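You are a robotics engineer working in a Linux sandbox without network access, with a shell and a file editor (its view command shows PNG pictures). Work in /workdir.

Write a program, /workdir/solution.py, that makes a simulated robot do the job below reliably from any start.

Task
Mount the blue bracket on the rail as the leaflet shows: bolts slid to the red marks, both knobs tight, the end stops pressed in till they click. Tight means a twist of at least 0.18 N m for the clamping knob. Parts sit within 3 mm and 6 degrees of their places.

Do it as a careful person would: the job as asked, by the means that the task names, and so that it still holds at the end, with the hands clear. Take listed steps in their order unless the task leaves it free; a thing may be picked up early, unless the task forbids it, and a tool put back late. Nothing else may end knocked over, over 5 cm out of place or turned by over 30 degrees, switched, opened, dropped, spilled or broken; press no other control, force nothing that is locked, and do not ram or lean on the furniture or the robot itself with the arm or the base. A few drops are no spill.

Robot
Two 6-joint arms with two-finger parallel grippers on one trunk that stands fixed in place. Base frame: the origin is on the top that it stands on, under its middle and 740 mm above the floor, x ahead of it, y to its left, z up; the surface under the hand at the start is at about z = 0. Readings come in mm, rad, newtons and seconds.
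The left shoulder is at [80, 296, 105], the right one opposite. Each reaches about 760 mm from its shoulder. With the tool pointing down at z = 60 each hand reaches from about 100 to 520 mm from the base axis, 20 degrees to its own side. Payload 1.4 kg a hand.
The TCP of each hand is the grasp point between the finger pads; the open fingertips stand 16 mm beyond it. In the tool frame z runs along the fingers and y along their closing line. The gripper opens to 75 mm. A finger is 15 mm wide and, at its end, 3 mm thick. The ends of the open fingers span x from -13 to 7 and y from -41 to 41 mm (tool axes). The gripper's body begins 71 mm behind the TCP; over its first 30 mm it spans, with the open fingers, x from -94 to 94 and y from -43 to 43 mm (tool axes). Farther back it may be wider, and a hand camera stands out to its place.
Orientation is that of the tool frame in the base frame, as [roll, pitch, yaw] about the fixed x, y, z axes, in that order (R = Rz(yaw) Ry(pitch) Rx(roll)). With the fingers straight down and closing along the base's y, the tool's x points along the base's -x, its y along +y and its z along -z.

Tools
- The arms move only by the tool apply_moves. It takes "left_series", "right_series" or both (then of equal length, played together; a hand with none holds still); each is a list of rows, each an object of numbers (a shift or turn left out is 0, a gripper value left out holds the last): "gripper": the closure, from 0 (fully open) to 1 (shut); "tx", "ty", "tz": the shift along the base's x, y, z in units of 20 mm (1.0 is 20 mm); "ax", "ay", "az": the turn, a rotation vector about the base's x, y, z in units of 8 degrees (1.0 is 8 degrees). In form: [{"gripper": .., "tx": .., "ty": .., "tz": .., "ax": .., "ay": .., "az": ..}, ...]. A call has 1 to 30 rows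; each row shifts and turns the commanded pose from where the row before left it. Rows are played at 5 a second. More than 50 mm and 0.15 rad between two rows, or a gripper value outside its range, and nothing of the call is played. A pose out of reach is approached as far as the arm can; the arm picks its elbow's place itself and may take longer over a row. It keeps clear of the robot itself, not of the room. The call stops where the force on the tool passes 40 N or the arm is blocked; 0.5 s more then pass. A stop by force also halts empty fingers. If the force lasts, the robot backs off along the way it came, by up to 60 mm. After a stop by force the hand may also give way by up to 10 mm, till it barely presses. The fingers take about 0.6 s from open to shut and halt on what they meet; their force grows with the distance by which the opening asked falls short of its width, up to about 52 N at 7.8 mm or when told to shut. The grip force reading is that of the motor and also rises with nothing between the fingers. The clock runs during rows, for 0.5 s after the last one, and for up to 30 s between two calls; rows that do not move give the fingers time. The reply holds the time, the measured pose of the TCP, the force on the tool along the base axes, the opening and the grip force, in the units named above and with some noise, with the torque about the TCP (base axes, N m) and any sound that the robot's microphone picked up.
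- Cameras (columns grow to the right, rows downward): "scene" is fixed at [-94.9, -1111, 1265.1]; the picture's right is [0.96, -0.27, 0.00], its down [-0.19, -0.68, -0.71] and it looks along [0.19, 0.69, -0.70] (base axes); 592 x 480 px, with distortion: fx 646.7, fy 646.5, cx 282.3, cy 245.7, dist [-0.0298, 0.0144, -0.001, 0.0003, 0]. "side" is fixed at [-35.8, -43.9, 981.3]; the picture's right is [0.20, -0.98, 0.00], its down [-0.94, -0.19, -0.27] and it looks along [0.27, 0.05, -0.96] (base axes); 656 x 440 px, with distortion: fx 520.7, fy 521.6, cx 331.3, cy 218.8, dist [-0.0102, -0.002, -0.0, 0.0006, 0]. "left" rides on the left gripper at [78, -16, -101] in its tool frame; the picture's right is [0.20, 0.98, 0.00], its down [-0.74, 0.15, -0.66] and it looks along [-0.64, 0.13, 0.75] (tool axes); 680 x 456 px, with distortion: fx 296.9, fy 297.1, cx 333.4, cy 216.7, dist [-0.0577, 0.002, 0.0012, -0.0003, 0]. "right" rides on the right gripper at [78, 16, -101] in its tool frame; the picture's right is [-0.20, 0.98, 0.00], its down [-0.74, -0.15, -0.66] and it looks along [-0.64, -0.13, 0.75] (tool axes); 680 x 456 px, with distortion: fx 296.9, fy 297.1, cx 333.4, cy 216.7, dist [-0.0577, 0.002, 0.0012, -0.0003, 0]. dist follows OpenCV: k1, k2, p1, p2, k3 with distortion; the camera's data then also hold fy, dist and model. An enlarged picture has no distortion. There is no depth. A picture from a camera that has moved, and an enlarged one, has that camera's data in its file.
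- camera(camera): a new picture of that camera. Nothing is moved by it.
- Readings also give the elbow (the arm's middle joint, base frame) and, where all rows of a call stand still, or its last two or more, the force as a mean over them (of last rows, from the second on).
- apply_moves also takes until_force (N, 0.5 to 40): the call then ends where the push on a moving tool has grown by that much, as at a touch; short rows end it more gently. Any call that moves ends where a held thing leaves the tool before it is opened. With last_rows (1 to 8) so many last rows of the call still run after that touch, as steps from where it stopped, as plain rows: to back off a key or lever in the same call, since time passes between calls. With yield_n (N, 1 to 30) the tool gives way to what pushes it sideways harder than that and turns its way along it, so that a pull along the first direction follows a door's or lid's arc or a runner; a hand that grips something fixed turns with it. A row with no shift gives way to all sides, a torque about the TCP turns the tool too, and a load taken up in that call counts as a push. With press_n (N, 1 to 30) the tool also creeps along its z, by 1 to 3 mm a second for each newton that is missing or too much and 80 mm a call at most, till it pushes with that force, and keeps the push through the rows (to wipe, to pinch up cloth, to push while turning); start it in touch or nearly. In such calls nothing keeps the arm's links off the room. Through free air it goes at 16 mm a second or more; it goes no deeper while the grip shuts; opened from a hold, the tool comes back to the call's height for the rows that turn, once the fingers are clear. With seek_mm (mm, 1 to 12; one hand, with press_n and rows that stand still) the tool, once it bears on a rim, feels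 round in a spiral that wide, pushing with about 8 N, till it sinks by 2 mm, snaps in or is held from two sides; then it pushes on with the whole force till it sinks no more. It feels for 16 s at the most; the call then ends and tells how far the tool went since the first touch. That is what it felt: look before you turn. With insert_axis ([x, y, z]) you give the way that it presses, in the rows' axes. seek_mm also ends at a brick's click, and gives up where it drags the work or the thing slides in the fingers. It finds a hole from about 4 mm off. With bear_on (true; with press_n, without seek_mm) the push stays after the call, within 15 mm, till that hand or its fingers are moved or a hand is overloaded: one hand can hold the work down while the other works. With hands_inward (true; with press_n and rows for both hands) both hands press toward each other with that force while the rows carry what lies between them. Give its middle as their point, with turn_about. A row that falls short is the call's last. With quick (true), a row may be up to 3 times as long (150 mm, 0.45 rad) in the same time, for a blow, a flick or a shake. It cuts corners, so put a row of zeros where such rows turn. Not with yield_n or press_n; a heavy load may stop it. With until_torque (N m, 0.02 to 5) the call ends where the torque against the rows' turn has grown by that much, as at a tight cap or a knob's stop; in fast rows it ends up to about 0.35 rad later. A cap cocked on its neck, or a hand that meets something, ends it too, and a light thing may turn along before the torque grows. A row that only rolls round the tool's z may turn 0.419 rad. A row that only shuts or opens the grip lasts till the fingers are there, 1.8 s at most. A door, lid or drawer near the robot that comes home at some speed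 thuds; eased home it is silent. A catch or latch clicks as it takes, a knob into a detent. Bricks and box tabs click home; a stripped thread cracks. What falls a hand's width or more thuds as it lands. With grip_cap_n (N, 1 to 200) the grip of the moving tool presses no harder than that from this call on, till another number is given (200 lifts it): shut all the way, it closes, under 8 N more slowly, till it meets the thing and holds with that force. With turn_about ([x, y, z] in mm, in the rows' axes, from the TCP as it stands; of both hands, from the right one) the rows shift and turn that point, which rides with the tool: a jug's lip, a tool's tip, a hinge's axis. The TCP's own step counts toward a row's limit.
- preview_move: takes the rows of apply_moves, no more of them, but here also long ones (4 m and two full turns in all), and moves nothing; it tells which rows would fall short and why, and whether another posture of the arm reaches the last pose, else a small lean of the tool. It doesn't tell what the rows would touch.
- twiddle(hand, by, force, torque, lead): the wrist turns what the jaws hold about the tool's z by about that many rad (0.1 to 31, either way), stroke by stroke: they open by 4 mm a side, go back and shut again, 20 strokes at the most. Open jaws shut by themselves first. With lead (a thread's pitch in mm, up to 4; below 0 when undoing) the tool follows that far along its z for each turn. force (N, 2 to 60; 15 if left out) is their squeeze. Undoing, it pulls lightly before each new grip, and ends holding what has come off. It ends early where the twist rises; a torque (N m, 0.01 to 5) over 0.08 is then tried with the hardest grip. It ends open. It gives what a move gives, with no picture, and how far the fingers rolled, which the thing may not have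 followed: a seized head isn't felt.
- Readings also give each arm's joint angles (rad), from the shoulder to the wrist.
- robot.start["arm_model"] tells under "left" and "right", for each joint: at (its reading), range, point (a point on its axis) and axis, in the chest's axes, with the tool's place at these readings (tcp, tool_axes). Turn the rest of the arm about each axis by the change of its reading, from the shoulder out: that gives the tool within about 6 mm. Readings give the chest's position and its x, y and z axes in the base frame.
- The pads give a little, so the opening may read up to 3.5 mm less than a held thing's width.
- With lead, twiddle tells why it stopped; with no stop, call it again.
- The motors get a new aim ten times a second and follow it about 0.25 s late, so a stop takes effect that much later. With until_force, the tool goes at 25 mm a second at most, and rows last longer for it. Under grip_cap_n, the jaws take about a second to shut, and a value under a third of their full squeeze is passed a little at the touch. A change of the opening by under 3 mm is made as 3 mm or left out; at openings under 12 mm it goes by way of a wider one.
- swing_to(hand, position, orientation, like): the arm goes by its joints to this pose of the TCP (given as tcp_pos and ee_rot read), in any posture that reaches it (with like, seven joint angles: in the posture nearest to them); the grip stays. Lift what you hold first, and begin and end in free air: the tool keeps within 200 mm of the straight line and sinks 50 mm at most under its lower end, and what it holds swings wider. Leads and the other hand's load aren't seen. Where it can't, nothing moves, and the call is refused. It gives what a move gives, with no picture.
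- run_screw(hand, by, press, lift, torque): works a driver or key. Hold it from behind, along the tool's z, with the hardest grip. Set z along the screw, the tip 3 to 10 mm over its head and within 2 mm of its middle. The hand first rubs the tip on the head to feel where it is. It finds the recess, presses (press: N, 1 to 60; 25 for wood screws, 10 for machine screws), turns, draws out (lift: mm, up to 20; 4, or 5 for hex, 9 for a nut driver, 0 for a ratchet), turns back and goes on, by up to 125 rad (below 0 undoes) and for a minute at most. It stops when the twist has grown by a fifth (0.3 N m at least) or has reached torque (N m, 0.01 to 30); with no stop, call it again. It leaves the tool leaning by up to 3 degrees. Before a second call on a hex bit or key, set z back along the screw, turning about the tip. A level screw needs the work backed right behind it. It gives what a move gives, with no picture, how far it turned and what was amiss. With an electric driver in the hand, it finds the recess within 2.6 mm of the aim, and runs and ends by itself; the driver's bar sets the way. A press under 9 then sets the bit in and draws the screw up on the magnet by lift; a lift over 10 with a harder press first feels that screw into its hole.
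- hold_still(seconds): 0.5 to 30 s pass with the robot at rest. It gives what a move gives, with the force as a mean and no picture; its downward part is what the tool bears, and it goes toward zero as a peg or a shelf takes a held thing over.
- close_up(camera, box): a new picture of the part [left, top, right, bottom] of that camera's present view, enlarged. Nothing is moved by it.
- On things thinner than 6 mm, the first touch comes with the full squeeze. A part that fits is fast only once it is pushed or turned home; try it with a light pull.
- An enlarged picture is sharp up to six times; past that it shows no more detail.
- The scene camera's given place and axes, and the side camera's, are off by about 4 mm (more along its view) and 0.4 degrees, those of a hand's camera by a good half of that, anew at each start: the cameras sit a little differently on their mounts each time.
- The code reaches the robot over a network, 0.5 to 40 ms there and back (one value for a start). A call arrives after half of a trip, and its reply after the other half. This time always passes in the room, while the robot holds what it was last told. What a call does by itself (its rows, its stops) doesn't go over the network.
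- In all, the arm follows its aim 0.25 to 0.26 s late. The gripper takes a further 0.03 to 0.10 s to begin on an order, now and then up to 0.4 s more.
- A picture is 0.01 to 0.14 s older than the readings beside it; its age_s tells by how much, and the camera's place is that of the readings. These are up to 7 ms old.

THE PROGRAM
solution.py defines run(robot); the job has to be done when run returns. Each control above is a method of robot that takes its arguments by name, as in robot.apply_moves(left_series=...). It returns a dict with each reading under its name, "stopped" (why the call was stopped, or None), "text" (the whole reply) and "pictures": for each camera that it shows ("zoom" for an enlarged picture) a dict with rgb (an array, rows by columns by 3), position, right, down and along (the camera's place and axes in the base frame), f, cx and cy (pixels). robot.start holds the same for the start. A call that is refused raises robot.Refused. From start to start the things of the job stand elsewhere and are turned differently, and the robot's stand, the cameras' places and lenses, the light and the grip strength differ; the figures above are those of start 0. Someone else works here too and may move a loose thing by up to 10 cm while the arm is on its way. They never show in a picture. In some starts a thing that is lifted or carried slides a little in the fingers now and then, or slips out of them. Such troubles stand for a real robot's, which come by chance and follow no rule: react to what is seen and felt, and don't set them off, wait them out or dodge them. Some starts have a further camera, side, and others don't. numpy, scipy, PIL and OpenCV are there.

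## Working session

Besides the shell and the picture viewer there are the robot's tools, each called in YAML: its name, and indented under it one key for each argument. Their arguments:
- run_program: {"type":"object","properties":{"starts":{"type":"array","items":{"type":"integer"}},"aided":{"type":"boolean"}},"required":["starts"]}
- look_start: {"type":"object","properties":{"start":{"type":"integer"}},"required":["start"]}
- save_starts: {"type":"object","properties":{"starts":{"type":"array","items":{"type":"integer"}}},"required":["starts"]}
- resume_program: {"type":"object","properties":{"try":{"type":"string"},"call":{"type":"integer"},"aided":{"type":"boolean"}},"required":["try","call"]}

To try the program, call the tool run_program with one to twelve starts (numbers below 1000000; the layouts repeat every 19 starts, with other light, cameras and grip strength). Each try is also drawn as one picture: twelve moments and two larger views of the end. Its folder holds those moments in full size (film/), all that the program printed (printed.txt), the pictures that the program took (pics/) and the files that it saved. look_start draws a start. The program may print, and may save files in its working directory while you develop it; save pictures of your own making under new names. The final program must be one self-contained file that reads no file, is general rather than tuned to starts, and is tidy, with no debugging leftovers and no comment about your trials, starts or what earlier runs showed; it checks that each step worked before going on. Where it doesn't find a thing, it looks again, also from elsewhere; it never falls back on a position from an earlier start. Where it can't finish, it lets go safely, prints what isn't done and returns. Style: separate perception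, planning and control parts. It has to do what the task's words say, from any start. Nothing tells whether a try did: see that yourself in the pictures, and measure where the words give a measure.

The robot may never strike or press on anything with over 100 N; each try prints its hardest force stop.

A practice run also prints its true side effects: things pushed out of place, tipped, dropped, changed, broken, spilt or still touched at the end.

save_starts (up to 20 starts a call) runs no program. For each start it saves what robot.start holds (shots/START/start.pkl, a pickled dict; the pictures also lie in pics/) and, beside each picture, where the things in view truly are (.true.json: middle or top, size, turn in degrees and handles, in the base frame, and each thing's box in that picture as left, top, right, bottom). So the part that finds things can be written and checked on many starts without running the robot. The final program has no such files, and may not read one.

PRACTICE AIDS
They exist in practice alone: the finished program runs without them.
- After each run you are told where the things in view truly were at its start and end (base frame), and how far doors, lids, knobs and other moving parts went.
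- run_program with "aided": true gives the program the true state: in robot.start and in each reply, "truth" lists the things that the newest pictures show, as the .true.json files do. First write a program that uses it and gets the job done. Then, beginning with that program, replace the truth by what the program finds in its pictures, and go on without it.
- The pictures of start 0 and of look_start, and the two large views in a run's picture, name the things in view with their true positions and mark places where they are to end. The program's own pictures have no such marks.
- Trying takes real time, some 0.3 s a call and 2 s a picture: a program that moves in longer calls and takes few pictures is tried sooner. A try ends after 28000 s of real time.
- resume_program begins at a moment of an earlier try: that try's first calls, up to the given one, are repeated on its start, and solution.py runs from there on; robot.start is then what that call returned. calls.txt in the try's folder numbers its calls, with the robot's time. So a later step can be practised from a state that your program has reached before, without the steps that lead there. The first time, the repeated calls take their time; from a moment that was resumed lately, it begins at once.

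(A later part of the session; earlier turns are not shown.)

View /workdir/tmp/a.png

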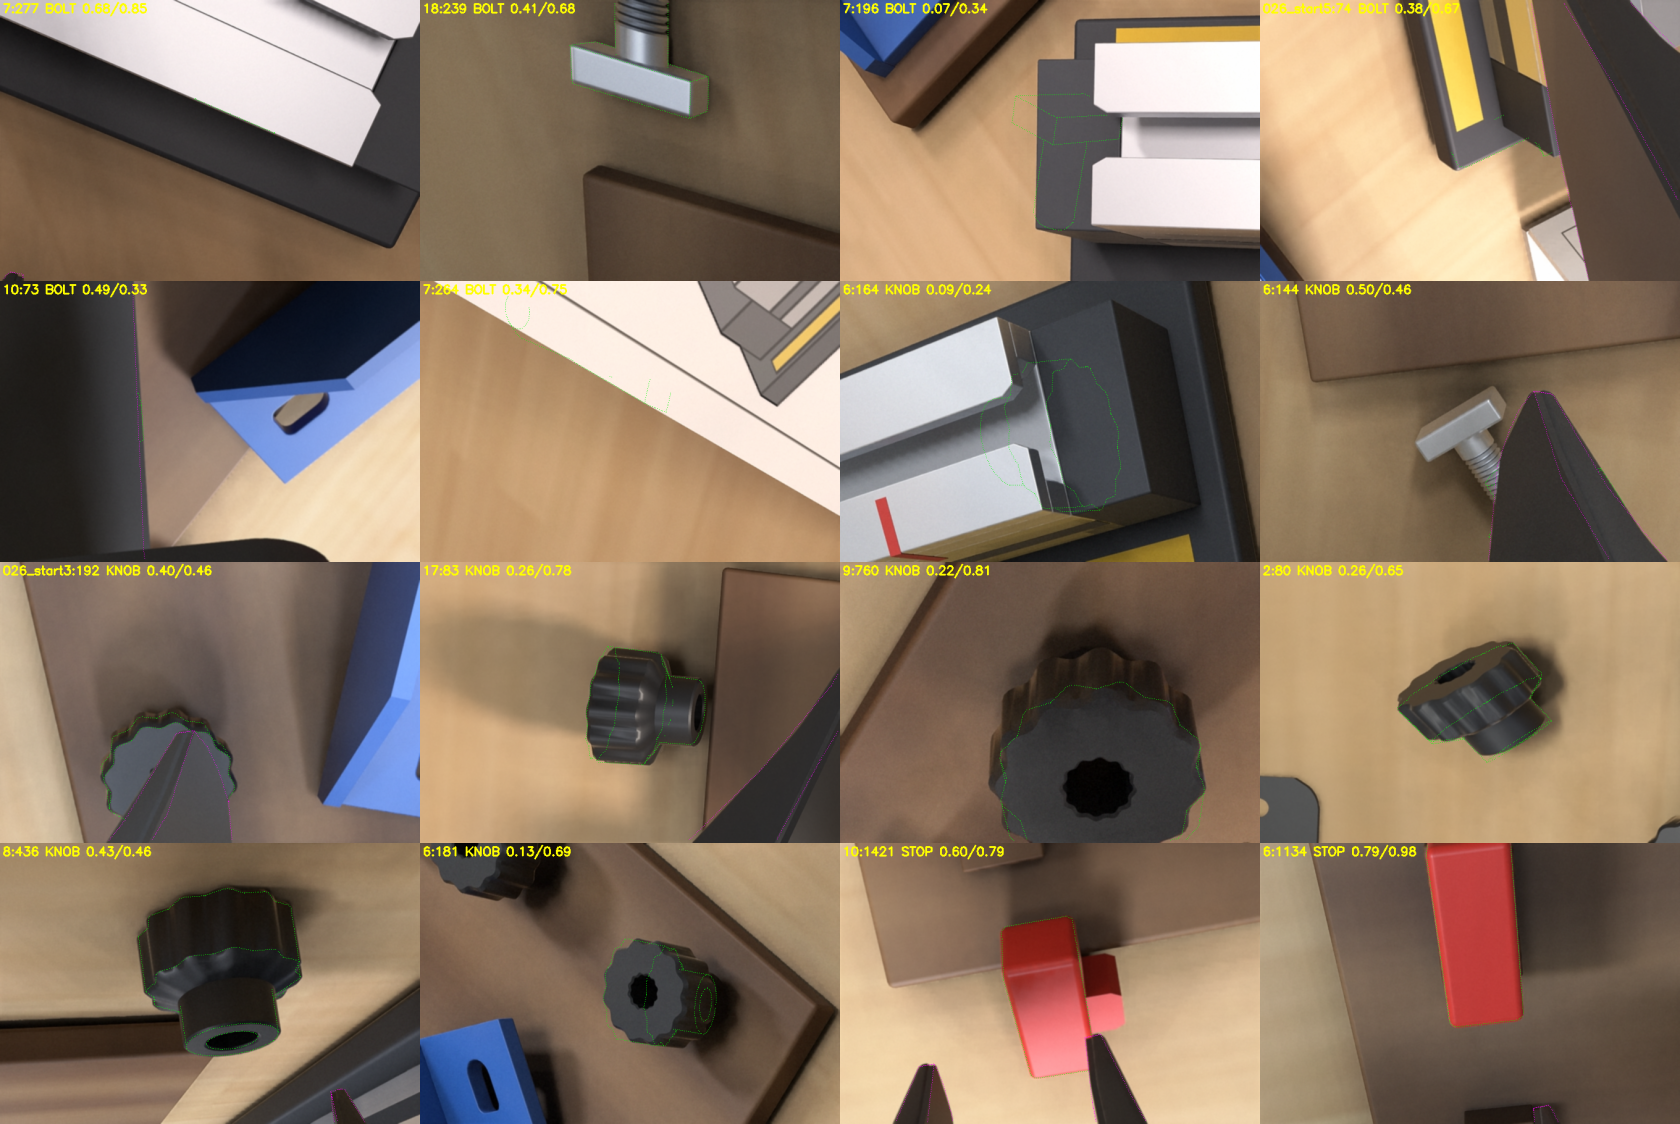

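```bash
cd /workdir && wc -l src/*.py && cat src/a_geometry.py src/b_shapes.py
```

```text
   204 src/a_geometry.py
   155 src/b_shapes.py
   355 src/c_perception.py
   503 src/d_planning.py
   278 src/e_control.py
   202 src/f_survey.py
   564 src/g_job.py
  2261 total
"""Mount the blue bracket on the slotted rail as the leaflet shows.

Lengths are in mm, angles in rad, poses are 4x4 matrices in the base frame.
The file has five parts: geometry, perception, planning, control and the job.
"""
import copy
import itertools
from collections import Counter
from contextlib import suppress
from dataclasses import dataclass
from functools import lru_cache

import cv2
import numpy as np
from scipy.optimize import least_squares
from scipy.spatial import ConvexHull
from scipy.spatial.transform import Rotation
from scipy.special import expit

# =============================================================================
# GEOMETRY: poses, solids and the shapes of the things
# =============================================================================

X, Y, Z = np.eye(3)
DEG = np.pi / 180
SIDES = (-1, 1)


def length(v):
    return np.linalg.norm(v, axis=-1)


def unit(v):
    return v / np.maximum(length(v), 1e-12)[..., None]


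def rotation(vector):
    """The matrix of a rotation vector, or of each in an array of them."""
    vector = np.asarray(vector, float)
    angle = length(vector)[..., None, None]
    K = np.cross(np.eye(3), unit(vector)[..., None, :])
    return np.eye(3) + np.sin(angle) * K + (1 - np.cos(angle)) * K @ K


def pose(R=np.eye(3), p=np.zeros(3)):
    T = np.zeros(np.broadcast_shapes(np.shape(R)[:-2], np.shape(p)[:-1]) + (4, 4))
    T[..., :3, :3], T[..., :3, 3], T[..., 3, 3] = R, p, 1
    return T


def shift(x=0.0, y=0.0, z=0.0):
    return pose(p=(x, y, z))


def turn(axis, angle, about=np.zeros(3)):
    R = rotation(np.asarray(angle)[..., None] * axis)
    return pose(R, about - R @ about)


def inverse(T):
    R = np.swapaxes(T[..., :3, :3], -1, -2)
    return pose(R, -(R @ T[..., :3, 3:])[..., 0])


def transform(T, points):
    points = np.asarray(points, float)
    origin = T[..., :3, 3] if points.ndim == 1 else T[..., None, :3, 3]
    return points @ np.swapaxes(T[..., :3, :3], -1, -2) + origin


def moved(T, vector):
    return pose(T[..., :3, :3], T[..., :3, 3] + vector)


def nudged(T, twist):
    """T shifted by twist[:3] and turned about its own origin by twist[3:], in outer axes."""
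    return pose(rotation(twist[..., 3:]) @ T[:3, :3], T[:3, 3] + twist[..., :3])


def difference(A, B):
    """The twist that nudges B onto A."""
    turned = Rotation.from_matrix(A[..., :3, :3] @ np.swapaxes(B[..., :3, :3], -1, -2)).as_rotvec()
    return np.concatenate([A[..., :3, 3] - B[..., :3, 3], turned], -1)


def flattened(T):
    """The pose put upright on the table."""
    return shift(*T[:2, 3]) @ turn(Z, heading(T[:3, 0]))


def heading(v):
    return np.arctan2(v[..., 1], v[..., 0])


def wrapped(angle, period=2 * np.pi):
    return (angle + period / 2) % period - period / 2


def angle_between(a, b):
    return np.arccos(np.clip((unit(a) * unit(b)).sum(-1), -1, 1))


def angle_about(axis, a, b):
    """The turn about a unit axis that takes direction a nearest to direction b."""
    return np.arctan2(np.cross(a, b) @ axis, (a * b).sum(-1) - (a @ axis) * (b @ axis))


def aligning(a, b):
    """The smallest rotation that takes direction a to direction b."""
    return rotation(unit(np.cross(a, b)) * angle_between(a, b))


def grid(*values):
    return np.array(list(itertools.product(*values)), float)


def spaced(start, end, step):
    """Even steps of at most this size, from after the start up to the end."""
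    return np.linspace(start, end, 2 + int(abs(end - start) / step))[1:]


def rounded_box(x, y, z, radius):
    """A box whose edges are bevelled, as a stand-in for rounded ones."""
    inner = [np.array(sorted(side)) + (radius, -radius) for side in (x, y, z)]
    return np.vstack([grid(*[side if i == k else inner[i] for i, side in enumerate((x, y, z))])
                      for k in range(3)])


def rings(profile, angles):
    """Points at these angles about z, for each (radius, z) of the profile."""
    return np.array([(r * np.cos(a), r * np.sin(a), z) for r, z in profile for a in angles])


def lathe(profile, sides=24):
    grow = 2 / (1 + np.cos(np.pi / sides))
    return rings([(grow * r, z) for r, z in profile], np.arange(sides) * 2 * np.pi / sides)


def prism(outline, heights):
    return np.array([(x, y, z) for z in heights for x, y in outline], float)


class Solid:
    """A convex solid of one colour: its planes and its edges."""

    def __init__(self, corners, colour=None):
        self.corners, self.colour = np.asarray(corners, float), colour
        hull = ConvexHull(self.corners)
        normals = hull.equations[:, :3]
        face = np.argmax(normals @ normals.T > 1 - 1e-7, axis=1)
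        self.planes = hull.equations[np.unique(face)]
        edges = [(*np.delete(hull.simplices[i], k), i, j)
                 for i in range(len(face)) for k, j in enumerate(hull.neighbors[i])
                 if i < j and face[i] != face[j]]
        a, b, i, j = np.array(edges).T
        self.edges = self.corners[np.c_[a, b]]
        self.edge_normals = normals[np.c_[i, j]]

    def span(self, origin, rays):
        """Where unit rays from one point enter and leave the solid, and its normals there."""
        slope = rays @ self.planes[:, :3].T
        slope[slope == 0] = 1e-12
        t = -(self.planes[:, :3] @ origin + self.planes[:, 3]) / slope
        t_in, t_out = np.where(slope < 0, t, -np.inf), np.where(slope > 0, t, np.inf)
        return t_in.max(1), t_out.min(1), self.planes[t_in.argmax(1), :3], self.planes[t_out.argmin(1), :3]


class Shape:
    """A rigid thing: a union of convex solids less some convex holes."""

    def __init__(self, solids, holes=()):
        self.solids, self.holes = list(solids), list(holes)
        both = self.solids + self.holes
        self.edges = np.vstack([s.edges for s in both])
        self.edge_normals = np.vstack([s.edge_normals for s in both])
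        self.edge_of_hole = np.concatenate([np.full(len(s.edges), s in self.holes) for s in both])
        self.corners = np.vstack([s.corners for s in self.solids])
        self.low, self.high = self.corners.min(0), self.corners.max(0)
        self.centre = (self.low + self.high) / 2
        self.radius = length(self.corners - self.centre).max()

    def cast(self, origin, rays):
        """For unit rays from one point: distance, surface normal and colour of the first hit."""
        n = len(rays)
        depth, normal, colour = np.full(n, np.inf), np.zeros((n, 3)), np.zeros(n, int)
        to_centre = self.centre - origin
        near = np.flatnonzero(to_centre @ to_centre - (rays @ to_centre) ** 2 < self.radius ** 2)
        if not len(near):
            return depth, normal, colour
        holes = [hole.span(origin, rays[near]) for hole in self.holes]
        for solid in self.solids:
            t_in, t_out, facing, _ = solid.span(origin, rays[near])
            for hole_in, hole_out, _, hole_normal in holes:
                inside = (hole_in <= t_in) & (t_in < hole_out)
                t_in = np.where(inside, hole_out, t_in)
                facing = np.where(inside[:, None], -hole_normal, facing)
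            hit = (t_in < t_out) & (t_in > 0) & (t_in < depth[near])
            where = near[hit]
            depth[where], normal[where], colour[where] = t_in[hit], facing[hit], solid.colour
        return depth, normal, colour

    def distance(self, points):
        """A lower bound of the points' distances from the shape; negative inside."""
        return np.min([(points @ s.planes[:, :3].T + s.planes[:, 3]).max(1) for s in self.solids], 0)


UNKNOWN, DARK, METAL, BLUE, RED, GOLD, BROWN, WOOD = range(8)

# The rail's frame: origin under the middle of its base, x along the slot, the stripe towards -y.
SLOT_END, SLOT_FLOOR, SLOT_ROOF, RAIL_TOP = 90.0, 41.4, 49.75, 54.0
MARK, STOP_PLACE, LANDING = 38.0, 78.0, 104.0
BOARD_TOP, STAND_TOP = 12.0, 21.0
BOLT_HEAD, BOLT_LENGTH, PLATE, WASHER_HEIGHT, KNOB_HEIGHT, TAB = 7.0, 32.0, 4.8, 4.0, 24.0, 7.0
PITCH = 1.5
FULL_OPENING = 75.0


def make_rail():
    solids = [Solid(rounded_box((-124.8, 124.8), (-42.2, 42.2), (0, 14.3), 1.6), DARK),
              Solid(grid((-110, 110), (-39, -28.8), (13, 14.35)), GOLD)]
    solids += [Solid(grid((s * SLOT_END, s * 115.7), (-22.3, 22.3), (13, SLOT_FLOOR)), DARK) for s in SIDES]
    solids += [Solid(grid((-SLOT_END, SLOT_END), (-22.4, 22.4), (13, SLOT_FLOOR)), METAL)]
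    for s in SIDES:
        lip = [(e * x, s * y) for e in SIDES for x, y in ((SLOT_END, 22.4), (SLOT_END, 7.5), (86, 5.5))]
        solids += [Solid(grid((-SLOT_END, SLOT_END), (s * 14.3, s * 22.4), (SLOT_FLOOR - 1, 50)), METAL),
                   Solid(prism(lip, (SLOT_ROOF, RAIL_TOP)), METAL)]
    solids += [Solid(grid((s * MARK - 2, s * MARK + 2), (-22.45, -7.5), (53, RAIL_TOP + 0.05)), RED) for s in SIDES]
    return Shape(solids)


def make_bolt():
    return Shape([Solid(grid((-6.45, 6.45), (-11.9, 11.9), (0, BOLT_HEAD - 0.3)), METAL),
                  Solid(lathe([(5, BOLT_HEAD - 1), (5, BOLT_LENGTH - 2), (3.6, BOLT_LENGTH)]), METAL)])


def make_bracket():
    wall = [(s * x, y, z) for s in SIDES for x, z in ((58, 0), (58, 8), (18, 46)) for y in (26.5, 31.6)]
    corner = rings([(3.7, 0)], np.linspace(0, np.pi / 2, 4))[:, :2] + (5.3, 2.2)
    hole = np.vstack([corner * signs for signs in grid(SIDES, SIDES)])
    return Shape([Solid(grid((-58, 58), (-20, 31.6), (0, PLATE)), BLUE), Solid(wall, BLUE)],
                 [Solid(prism(hole + (s * MARK, 0), (-0.01, PLATE + 0.01))) for s in SIDES])


def make_washer():
    return Shape([Solid(lathe([(11.7, 0), (12.1, 0.4), (12.1, 3.6), (11.7, WASHER_HEIGHT)], 32), GOLD)],
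                 [Solid(lathe([(5.3, -0.01), (5.3, WASHER_HEIGHT + 0.01)]))])


def make_knob():
    """A hub under a star of twelve lobes, which is made of two hexagons."""
    lobes = grid(np.arange(6) * 60 * DEG, (-0.03, 0.03)).sum(1)
    profile = [(9.6, 8.5), (16.3, 12.1), (16.3, KNOB_HEIGHT - 0.5)]
    return Shape([Solid(lathe([(9.6, 0), (9.6, 9.5)]), DARK)]
                 + [Solid(rings(profile, lobes + phase * DEG), DARK) for phase in (15, 45)],
                 [Solid(lathe([(5.35, -0.01), (5.35, KNOB_HEIGHT)]))])


def make_stop():
    """The origin is under the block, where it bears on the rail; the tab hangs below."""
    tab = np.vstack([grid((-6, 6), (-5.1, 5.1), (1, -4.8)), grid((-6, 6), (-3.9, 3.9), (-TAB,))])
    return Shape([Solid(tab, RED), Solid(rounded_box((-7, 7), (-16, 16), (0, 15), 0.95), RED)])


def make_board(half_length, half_width):
    return Shape([Solid(grid((-half_length, half_length), (-half_width, half_width), (0, BOARD_TOP)), BROWN)])


def make_leaflet():
    """The leaning sheet with its stand; x runs along its lower edge, y away from its face."""
    return Shape([Solid([(x, y, z) for x in (-210, 210) for y, z in ((0, 0), (153, 265), (193, 0))], METAL)])


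def make_leaflet_foot():
    """How the leaflet's lower edge looks: paper with bare wood before and beside it."""
    return Shape([Solid(grid((-240, 240), (-30, 40), (-1, 0)), WOOD),
                  Solid([(x, y, z) for x in (-210, 210) for y, z in ((0, 0), (25, 43), (27, 0))], METAL)])


def make_post():
    pole = np.vstack([lathe([(22, 0)], 12) + end for end in ((0, 0, 60), (-150, 0, 520))])
    return Shape([Solid(lathe([(46, 0), (46, 36)], 12), METAL), Solid(lathe([(32, 0), (32, 78)], 12), DARK),
                  Solid(pole, DARK)])


# A finger in the tool frame, cut by cut: z, its span in x, its inner and outer face in y.
FINGER_CUTS = np.array([
    (16, -1.8, 2.2, 0, 1.6), (14.5, -6.8, 6.2, 0, 2.6), (-2.3, -20.5, 5.4, 0, 5.8),
    (-20, -35, 7.4, 1.1, 9), (-35, -47, 8.5, 1.9, 15), (-48, -61.5, 8.1, 2.6, 20.4),
    (-57, -91, 7, 3, 25), (-70, -91, 7, 2.5, 22)])
FINGERTIP = 16.0


@lru_cache(maxsize=32)
def make_fingers(opening, first=0, last=len(FINGER_CUTS) - 1):
    solids = []
    for s in SIDES:
        cuts = [grid((x0, x1), s * (opening / 2 + np.array([y0, y1])), (z,))
                for z, x0, x1, y0, y1 in FINGER_CUTS[first:last + 1]]
        solids += [Solid(np.vstack(pair), DARK) for pair in zip(cuts, cuts[1:])]
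    return Shape(solids)


PALM = Shape([Solid(grid((-94, 12), (-48, 48), (-62, -95)), DARK)])


@dataclass(eq=False)
class Kind:
    name: str
    shape: Shape
    colour: int
    folds: int = 1             # how many turns about z leave it the same
    rests: tuple = ((X, 0),)   # the ways it lies on a flat top, as an axis and degrees of tilt
    heights: tuple = (0.0,)    # of what it may lie on
    count: int = 1
    firm: int = 1              # in how many of the first rests it may be set down

    def alike(self):
        """The turns that leave it the same."""
        return turn(Z, np.arange(self.folds) * 2 * np.pi / self.folds)

    def resting(self, rest, yaw, place):
        """Its pose when it lies in that way with its middle over a point of a top."""
        T = turn(Z, yaw) @ turn(rest[0], rest[1] * DEG)
        centre, lowest = transform(T, self.shape.centre), transform(T, self.shape.corners)[:, 2].min()
        return moved(T, np.asarray(place) - (centre[0], centre[1], lowest))


LEVELS = (0.0, BOARD_TOP)
RAIL = Kind("rail", make_rail(), DARK)
BOLT = Kind("bolt", make_bolt(), METAL, 2, ((X, 0), (Y, 93.7), (X, 106.7)), LEVELS, 2, 3)
BRACKET = Kind("bracket", make_bracket(), BLUE, 1, ((X, 0), (X, -90), (X, 134.7)), LEVELS)
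WASHER = Kind("washer", make_washer(), GOLD, 24, ((X, 0),), LEVELS + (STAND_TOP,), 2)
KNOB = Kind("knob", make_knob(), DARK, 12, ((X, 0), (X, 90), (X, 64), (X, 180)), LEVELS, 2, 2)
STOP = Kind("end stop", make_stop(), RED, 2, ((X, 0), (Y, 90), (X, 90), (X, 31), (X, 180)), (0.0, 13.0), 2, 2)
PARTS = (BOLT, BRACKET, WASHER, KNOB, STOP)
BOARDS = (Kind("bolt board", make_board(100, 60), BROWN, 2), Kind("bracket board", make_board(105, 65), BROWN, 2))
LEAFLET = Kind("leaflet", make_leaflet(), METAL)
LEAFLET_FOOT = Kind("leaflet's foot", make_leaflet_foot(), METAL)
POST = Kind("post", make_post(), DARK)
FOOT = Kind("arm's foot", Shape([Solid(lathe([(62, 0), (62, 190)], 10), DARK),
                                 Solid(grid((-48, 48), (-110, 110), (0, 8)), DARK)]), DARK)


@dataclass(eq=False)
class Thing:
    kind: Kind
    pose: np.ndarray

    @property
    def body(self):
        return self.kind.shape, self.pose

    @property
    def centre(self):
        return transform(self.pose, self.kind.shape.centre)

    @property
    def bottom(self):
        return transform(self.pose, self.kind.shape.corners)[:, 2].min()
```

```bash
cd /workdir && cat src/c_perception.py
```

```text
# =============================================================================
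# PERCEPTION: colours, coarse search and exact fits of known shapes in pictures
# =============================================================================

CREASE = np.cos(50 * DEG)
SHAPE_ERROR = 0.12


def chroma(image):
    """Warmth runs from blue over grey to wood; hue from gold over wood and brown to red."""
    red, green, blue = np.moveaxis(np.log(image + np.float32(8)), -1, 0)
    return red - blue, red - 2 * green + blue


def wood_chroma(picture):
    """The table's warmth and hue, from a picture whose upper half shows mostly the table."""
    warmth, hue = chroma(picture["rgb"][:len(picture["rgb"]) // 2])
    wooden = warmth > 0.7 * np.percentile(warmth, 75)
    return float(np.median(warmth[wooden])), float(np.median(hue[wooden]))


def colour_evidence(image, wood):
    """For each colour, how likely each pixel is to show it."""
    warmth, hue = chroma(image)
    hue, level = hue - wood[1], image.max(2)
    maps = np.full((WOOD + 1, *level.shape), 0.5, np.float32)
    maps[RED] = expit((hue - 0.45) / 0.05) * expit((warmth - 0.2) / 0.05)
    maps[GOLD] = expit((-hue - 0.25) / 0.04) * expit((warmth - 0.2) / 0.05)
    maps[BLUE] = expit((-warmth - 0.25) / 0.05)
    grey = expit((0.55 * wood[0] - warmth) / 0.04) * (1 - maps[BLUE])
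    maps[DARK] = grey * (0.4 + 0.6 * expit((110 - level) / 12))
    maps[METAL] = grey * expit((level - 75) / 10)
    wooden = np.clip(1 - grey - maps[RED] - maps[GOLD] - maps[BLUE], 0, 1)
    maps[BROWN] = wooden * expit((hue - 0.09) / 0.025)
    maps[WOOD] = wooden
    return maps


def stated_pose(picture):
    axes = np.array([picture["right"], picture["down"], picture["along"]], float).T
    return pose(Rotation.from_matrix(axes).as_matrix(), picture["position"])


def sample(image, pixels, outside=None):
    pixels = pixels.astype(np.float32)
    border = cv2.BORDER_REPLICATE if outside is None else cv2.BORDER_CONSTANT
    return cv2.remap(image, pixels[..., 0], pixels[..., 1], cv2.INTER_LINEAR, borderMode=border,
                     borderValue=outside or 0)


class Lens:
    """A camera's place and its projection."""

    def __init__(self, picture, camera_pose):
        self.pose, self.focal = camera_pose, float(picture["f"])
        self.middle = np.array([picture["cx"], picture["cy"]], float)
        self.size = np.array(picture["rgb"].shape[1::-1])

    @property
    def eye(self):
        return self.pose[:3, 3]

    def project(self, points):
        local = transform(inverse(self.pose), points)
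        return local[..., :2] / np.maximum(local[..., 2:], 1) * self.focal + self.middle

    def rays(self, pixels):
        return unit(np.c_[(pixels - self.middle) / self.focal, np.ones(len(pixels))]) @ self.pose[:3, :3].T

    def on_level(self, pixels, height):
        rays = self.rays(pixels)
        return self.eye + rays * ((height - self.eye[2]) / np.minimum(rays[:, 2:], -1e-3))

    def shows(self, points, margin=4):
        pixels = self.project(points)
        ahead = (points - self.eye) @ self.pose[:3, 2] > 10
        return ahead & (pixels > margin).all(-1) & (pixels < self.size - margin).all(-1)


class View(Lens):
    """A picture without distortion, with its colours and the bodies of the hand that took it."""

    def __init__(self, picture, camera_pose, wood, hand):
        super().__init__(picture, camera_pose)
        rgb, self.hand = np.ascontiguousarray(picture["rgb"]), hand
        if picture.get("dist") is not None:
            old, new = (np.array([[self.focal, 0, self.middle[0]], [0, fy, self.middle[1]], [0, 0, 1]])
                        for fy in (picture.get("fy", self.focal), self.focal))
            rgb = cv2.undistort(rgb, old, np.array(picture["dist"], float), None, new)
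        self.image = cv2.GaussianBlur(rgb.astype(np.float32), (0, 0), 0.7)
        self.colours = colour_evidence(self.image, wood)

    def silhouette(self, bodies, height=-np.inf):
        """The colour that the solids which rise above a height give each pixel; later ones cover earlier ones."""
        canvas = np.zeros(self.size[::-1], np.uint8)
        for shape, T in bodies:
            for solid in shape.solids:
                edges = transform(T, solid.edges)
                corners = self.ahead(edges)
                if len(corners) and edges[..., 2].max() > height:
                    paint(canvas, self.project(corners), solid.colour)
        return canvas

    def ahead(self, edges):
        """The ends of the parts of these edges that lie before the camera."""
        depth = (edges - self.eye) @ self.pose[:3, 2] - 20
        cut = depth.prod(1) < 0
        share = depth[cut, :1] / (depth[cut, :1] - depth[cut, 1:])
        return np.vstack([edges[depth >= 0], edges[cut, 0] + share * (edges[cut, 1] - edges[cut, 0])])

    def hidden(self, others, colour=-1, height=-np.inf, margin=2):
        """Where a thing of this colour and at this height can't be told from the other bodies and the hand."""
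        taller = (self.silhouette(others, height) > 0) | (self.silhouette(self.hand) > 0)
        return grown(taller | (self.silhouette(others) == colour), margin)


def grown(mask, margin):
    return cv2.dilate(mask.astype(np.uint8), np.ones((2 * margin + 1,) * 2)) > 0


def paint(canvas, pixels, value):
    hull = cv2.convexHull(np.int32(np.clip(pixels, -100000, 100000) * 16))
    cv2.fillConvexPoly(canvas, hull, int(value), shift=4)


def cast(bodies, eye, rays):
    """The first hit of each ray: distance, normal, colour and the number of the body."""
    n = len(rays)
    depth, normal, colour, owner = np.full(n, np.inf), np.zeros((n, 3)), np.zeros(n, int), np.full(n, -1)
    for k, (shape, T) in enumerate(bodies):
        d, facing, c = shape.cast(transform(inverse(T), eye), rays @ T[:3, :3])
        first = d < depth
        depth[first], normal[first], colour[first], owner[first] = d[first], facing[first] @ T[:3, :3].T, c[first], k
    return depth, normal, colour, owner


class Outline:
    """Points on the visible edges of a shape, and the picture's edges within reach of each."""

    def __init__(self, shape, T, view, others, reach, spacing=4):
        self.view = view
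        points, across = self.spread(shape, T, spacing)
        placed = transform(T, points)
        pixels, distance = view.project(placed), length(placed - view.eye)
        beside = view.rays(np.r_[pixels - 0.4 * across, pixels + 0.4 * across])
        depth, normal, colour, owner = (a.reshape(2, len(points), *a.shape[1:])
                                        for a in cast([(shape, T), *others, *view.hand], view.eye, beside))
        slack, own = 0.3 + 2.4 * distance / view.focal, owner == 0
        on_shape = (own & (abs(depth - distance) < slack)).any(0) | (own[0] != own[1])
        depth = np.minimum(depth, 1e6)
        marked = ((colour[0] != colour[1]) | ((normal[0] * normal[1]).sum(1) < CREASE)
                  | (abs(depth[0] - depth[1]) > 2 * slack + 1))
        use = on_shape & marked & (np.minimum(depth.max(0), (depth + 2.5 * own).min(0)) > distance - slack)
        self.points, self.pixels, self.across = points[use], pixels[use], across[use]
        self.offsets, self.weights = np.zeros((2, 0, 1))
        if use.any():
            self.match(np.where(own | (colour[0] == colour[1]), colour, UNKNOWN)[:, use], reach)

    def spread(self, shape, T, spacing):
        """Evenly spaced points on contours and creases, and the direction across each in the picture."""
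        eye = transform(inverse(T), self.view.eye)
        facing = np.einsum("ekj,ej->ek", shape.edge_normals, eye - shape.edges[:, 0]) > 0
        crease = (shape.edge_normals[:, 0] * shape.edge_normals[:, 1]).sum(1) < CREASE
        contour = (facing[:, 0] != facing[:, 1]) & ~shape.edge_of_hole
        edges = shape.edges[contour | crease & (facing.any(1) | shape.edge_of_hole)]
        ends = self.view.project(transform(T, edges))
        run = ends[:, 1] - ends[:, 0]
        total = np.r_[0, np.cumsum(np.minimum(length(run), 1200))]
        at = np.arange(spacing / 2, total[-1], spacing)
        k = np.searchsorted(total, at) - 1
        share = (at - total[k]) / (total[k + 1] - total[k])
        points = edges[k, 0] + share[:, None] * (edges[k, 1] - edges[k, 0])
        shown = self.view.shows(transform(T, points))
        return points[shown], (unit(run[k])[:, ::-1] * (-1, 1))[shown]

    def match(self, colours, reach):
        """Weigh the edges across each point by their contrast and by the colours on their sides."""
        steps = np.arange(-reach - 2, reach + 3)
        line = self.pixels[:, None] + steps[:, None] * self.across[:, None]
        along = 1.5 * self.across[:, None, ::-1] * (1, -1)
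        profile = sum(sample(self.view.image, line + k * along) for k in (-1, 0, 1)) / 3
        slope = length(profile[:, 2:] - profile[:, :-2]) / 2
        before, here, after = slope[:, :-2], slope[:, 1:-1], slope[:, 2:]
        peak = (here >= before) & (here > after)
        self.offsets = steps[2:-2] + peak * 0.5 * (before - after) / np.minimum(before - 2 * here + after, -1e-6)
        contrast = (here / (length(profile[:, 2:-2]) + 60)) ** 2
        column, row = np.moveaxis(np.clip(np.rint(line), 0, self.view.size - 1).astype(int), -1, 0)
        evidence = self.view.colours[colours[..., None], row, column]
        rise = evidence[..., 4:] - evidence[..., :-4]
        fitting = np.where((colours[0] == colours[1])[:, None], 0.7, np.clip(0.45 + rise[1] - rise[0], 0.1, 1))
        self.weights = peak * fitting * contrast / (contrast + 0.05 ** 2)

    def pull(self, T, pivot, blur):
        """Per point: how far the nearby edges lie, how well they show, and its motion per twist."""
        placed, view = transform(T, self.points), self.view
        gaps = self.offsets - ((view.project(placed) - self.pixels) * self.across).sum(1)[:, None]
        near = self.weights * np.exp(-0.5 * (gaps / blur) ** 2)
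        total = near.sum(1)
        local = transform(inverse(view.pose), placed)
        gain = np.c_[self.across, -(self.across * local[:, :2]).sum(1) / local[:, 2]] * view.focal / local[:, 2:]
        gain = gain @ view.pose[:3, :3].T
        return ((near * gaps).sum(1) / np.maximum(total, 1e-9), total / (total + 0.15) * np.sqrt(near.max(1)),
                np.c_[gain, np.cross(placed - pivot, gain)])


@dataclass
class Sighting:
    pose: np.ndarray
    support: float        # the share of its outline that lies on edges of the picture
    strain: float         # how far it is from where it was expected, in squared spreads
    colouring: float = 0  # how much better its colour fits inside it than around it

    @property
    def score(self):
        return self.support + 0.4 * self.colouring - 0.005 * min(self.strain, 16)


def fit(shape, T, views, others, spread, frame=None, reaches=(12, 6, 3)):
    """Move a shape from T until its edges lie on the pictures' edges.

    The six spreads say how far it may be off, along and about the axes of the frame. Its distance
    from the camera is judged by its size, which is trusted only as far as the shape is exact.
    """
    start = frame = pose(p=transform(T, shape.centre)) if frame is None else frame
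    in_frame, axes = inverse(frame) @ T, np.kron(np.eye(2), frame[:3, :3])
    doubt = np.r_[transform(T, shape.centre) - views[0].eye, 0, 0, 0] * SHAPE_ERROR / shape.radius
    stiffness = np.linalg.inv(axes @ np.diag(np.square(spread)) @ axes.T + np.outer(doubt, doubt))
    for reach in reaches:
        outlines = [Outline(shape, frame @ in_frame, view, others, reach) for view in views]
        if sum(len(outline.points) for outline in outlines) < 12:
            return Sighting(T, 0.0, 0.0)
        for blur in np.array([0.5, 0.5, 0.4, 0.4, 0.3, 0.3]) * reach:
            gap, weight, motion = map(np.concatenate,
                                      zip(*[o.pull(frame @ in_frame, frame[:3, 3], blur) for o in outlines]))
            weighted = motion.T * weight / (6 * blur ** 2)
            frame = nudged(frame, np.linalg.solve(weighted @ motion + stiffness,
                                                  weighted @ gap + stiffness @ difference(start, frame)))
    off = difference(start, frame)
    frame = nudged(frame, doubt * (doubt @ stiffness @ off))
    return Sighting(frame @ in_frame, float(weight.mean()), float(off @ stiffness @ off))


def colouring(kind, T, view, hidden):
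    """The evidence for a thing's colours inside its silhouette, less that just around it."""
    painted = view.silhouette([(kind.shape, T)])
    band = max(3, int(3 * view.focal / length(T[:3, 3] - view.eye)))
    inside, around = (painted > 0) & ~hidden, grown(painted, band) & (painted == 0) & ~hidden
    if inside.sum() < 20:
        return 0.0
    own = view.colours[(painted[inside], *np.nonzero(inside))].mean()
    return float(own - (view.colours[kind.colour][around].mean() if around.any() else 0))


def coarse_poses(kind, views, hidden, seed, radius, rests):
    """Match silhouettes of all rests and yaws on a level plane; the best come first.

    The seed is a point of the top that the thing lies on, within the radius of its middle.
    """
    shape, eye = kind.shape, views[0].eye
    step, level = shape.radius / 30, seed[2] + (shape.centre[2] - shape.low[2])
    half, reach = 45, int(radius / step) + 1
    ticks = np.arange(-half - reach, half + reach + 1) * step
    plane = np.dstack([*np.meshgrid(ticks + seed[0], ticks + seed[1]), np.full((len(ticks),) * 2, level)])
    pixels = [view.project(plane) for view in views]
    seen = sum(sample((~h).astype(np.float32), p, 0) for h, p in zip(hidden, pixels))
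    maps = {colour: sum(sample((view.colours[colour] - 0.4) * ~h, p, 0) for view, h, p in zip(views, hidden, pixels))
            / np.maximum(seen, 1) for colour in {solid.colour for solid in shape.solids}}
    found = []
    for rest in rests:
        span = 2 * np.pi / (kind.folds if rest[1] % 180 == 0 else 1)
        for yaw in np.arange(0, span - 1e-6, min(10 * DEG, 7 / shape.radius)):
            T, template = kind.resting(rest, yaw, seed), np.zeros((2 * half + 1,) * 2, np.uint8)
            for solid in shape.solids:
                rays = transform(T, solid.corners) - eye
                shadow = eye + rays * (level - eye[2]) / np.minimum(rays[:, 2:], -1)
                paint(template, (shadow - seed)[:, :2] / step + half, solid.colour)
            match = sum(cv2.matchTemplate(evidence, np.float32(template == colour), cv2.TM_CCORR)
                        for colour, evidence in maps.items())
            _, best, _, at = cv2.minMaxLoc(match)
            if best > 0:
                found.append((best, moved(T, np.r_[(np.array(at) - reach) * step, 0])))
    return [T for _, T in sorted(found, key=lambda pair: -pair[0])]


def pose_gap(kind, A, B):
    """How far the corners of a thing are apart between two poses, its symmetry aside."""
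    corners = kind.shape.corners
    return length(transform(A @ kind.alike(), corners) - transform(B, corners)).max(1).min()


def nearest_alike(kind, T, like):
    """Of the poses that look the same as T, the one turned most like another."""
    alike = T @ kind.alike()
    return alike[(alike[:, :3, :3] * like[:3, :3]).sum((1, 2)).argmax()]


def locate(kind, views, others, seed, radius, spread, tries=5, reach=2.5):
    """The best sighting of a thing that lies in any of its ways within a radius of the seed."""
    hidden = [view.hidden(others, kind.colour, seed[2] + 9) for view in views]
    tried, best = [], Sighting(np.eye(4), 0.0, 0.0)
    for T in coarse_poses(kind, views, hidden, seed, radius, kind.rests):
        new_rest = all(abs(T[2, 2] - B[2, 2]) > 1e-3 for B in tried)
        if new_rest or len(tried) < tries and all(pose_gap(kind, T, B) > kind.shape.radius / 12 for B in tried):
            tried.append(T)
            found = sight(kind, T, views, others, spread, reach=reach, hidden=hidden[0])
            best = max(best, found, key=lambda s: s.score)
    return best


def settled(kind, found, view, others):
    """The sighting with the part put square on the nearest top, unless it is seen to lean."""
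    T, centre = found.pose, transform(found.pose, kind.shape.centre)
    ups = np.vstack([kind.alike()[:, :3, :3] @ turn(axis, tilt * DEG)[2, :3] for axis, tilt in kind.rests])
    up = ups[(ups @ T[2, :3]).argmax()]
    T = pose(aligning(T[:3, :3] @ up, Z) @ T[:3, :3])
    T = moved(T, centre - transform(T, kind.shape.centre))
    ray = (centre - view.eye) / (centre - view.eye)[2]
    top = min(kind.heights, key=lambda height: abs(height - Thing(kind, T).bottom))
    if abs(top - Thing(kind, T).bottom) > 7 or angle_between(up, found.pose[2, :3]) > 15 * DEG:
        return found
    T = moved(T, ray * (top - Thing(kind, T).bottom))
    square = sight(kind, T, [view], others, (3, 3, 1.2, 0.008, 0.008, 0.1), reach=1)
    square.pose = moved(square.pose, ray * (top - Thing(kind, square.pose).bottom) / 2)
    return square if square.support > found.support - 0.05 and square.strain < 25 else found


def sight(kind, T, views, others, spread, frame=None, reach=2.5, hidden=None):
    """Fit a thing whose edges lie within a reach (in mm) of those at T, and judge the fit."""
    view = views[0]
    scale = view.focal / length(transform(T, kind.shape.centre) - view.eye)
    finest = max(3, 0.8 * scale)
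    widest = max(1.5 * finest, reach * scale)
    reaches = np.rint(np.geomspace(widest, finest, 2 + int(np.log2(widest / finest)))).astype(int)
    found = fit(kind.shape, T, views, others, spread, frame, reaches)
    if hidden is None:
        hidden = view.hidden(others, kind.colour, transform(T, kind.shape.centre)[2])
    found.colouring = colouring(kind, found.pose, view, hidden)
    return found


def patches(kind, view, hidden, level, least=0.1):
    """The places on a level plane of patches that have a thing's colour and about its size."""
    mask = ((view.colours[kind.colour] > 0.5) & ~hidden).astype(np.uint8)
    mask = cv2.morphologyEx(mask, cv2.MORPH_CLOSE, np.ones((3, 3)))
    _, _, stats, middles = cv2.connectedComponentsWithStats(mask)
    if len(stats) < 2:
        return np.zeros((0, 3))
    places = view.on_level(middles[1:], level)
    depth = (places - view.eye) @ view.pose[:3, 2]
    full = np.prod(np.sort(kind.shape.high - kind.shape.low)[1:])
    share = stats[1:, cv2.CC_STAT_AREA] * (depth / view.focal) ** 2 / full
    order = np.argsort(abs(np.log(share / 0.7)))
    return places[order][((share > least) & (share < 3))[order]]
```

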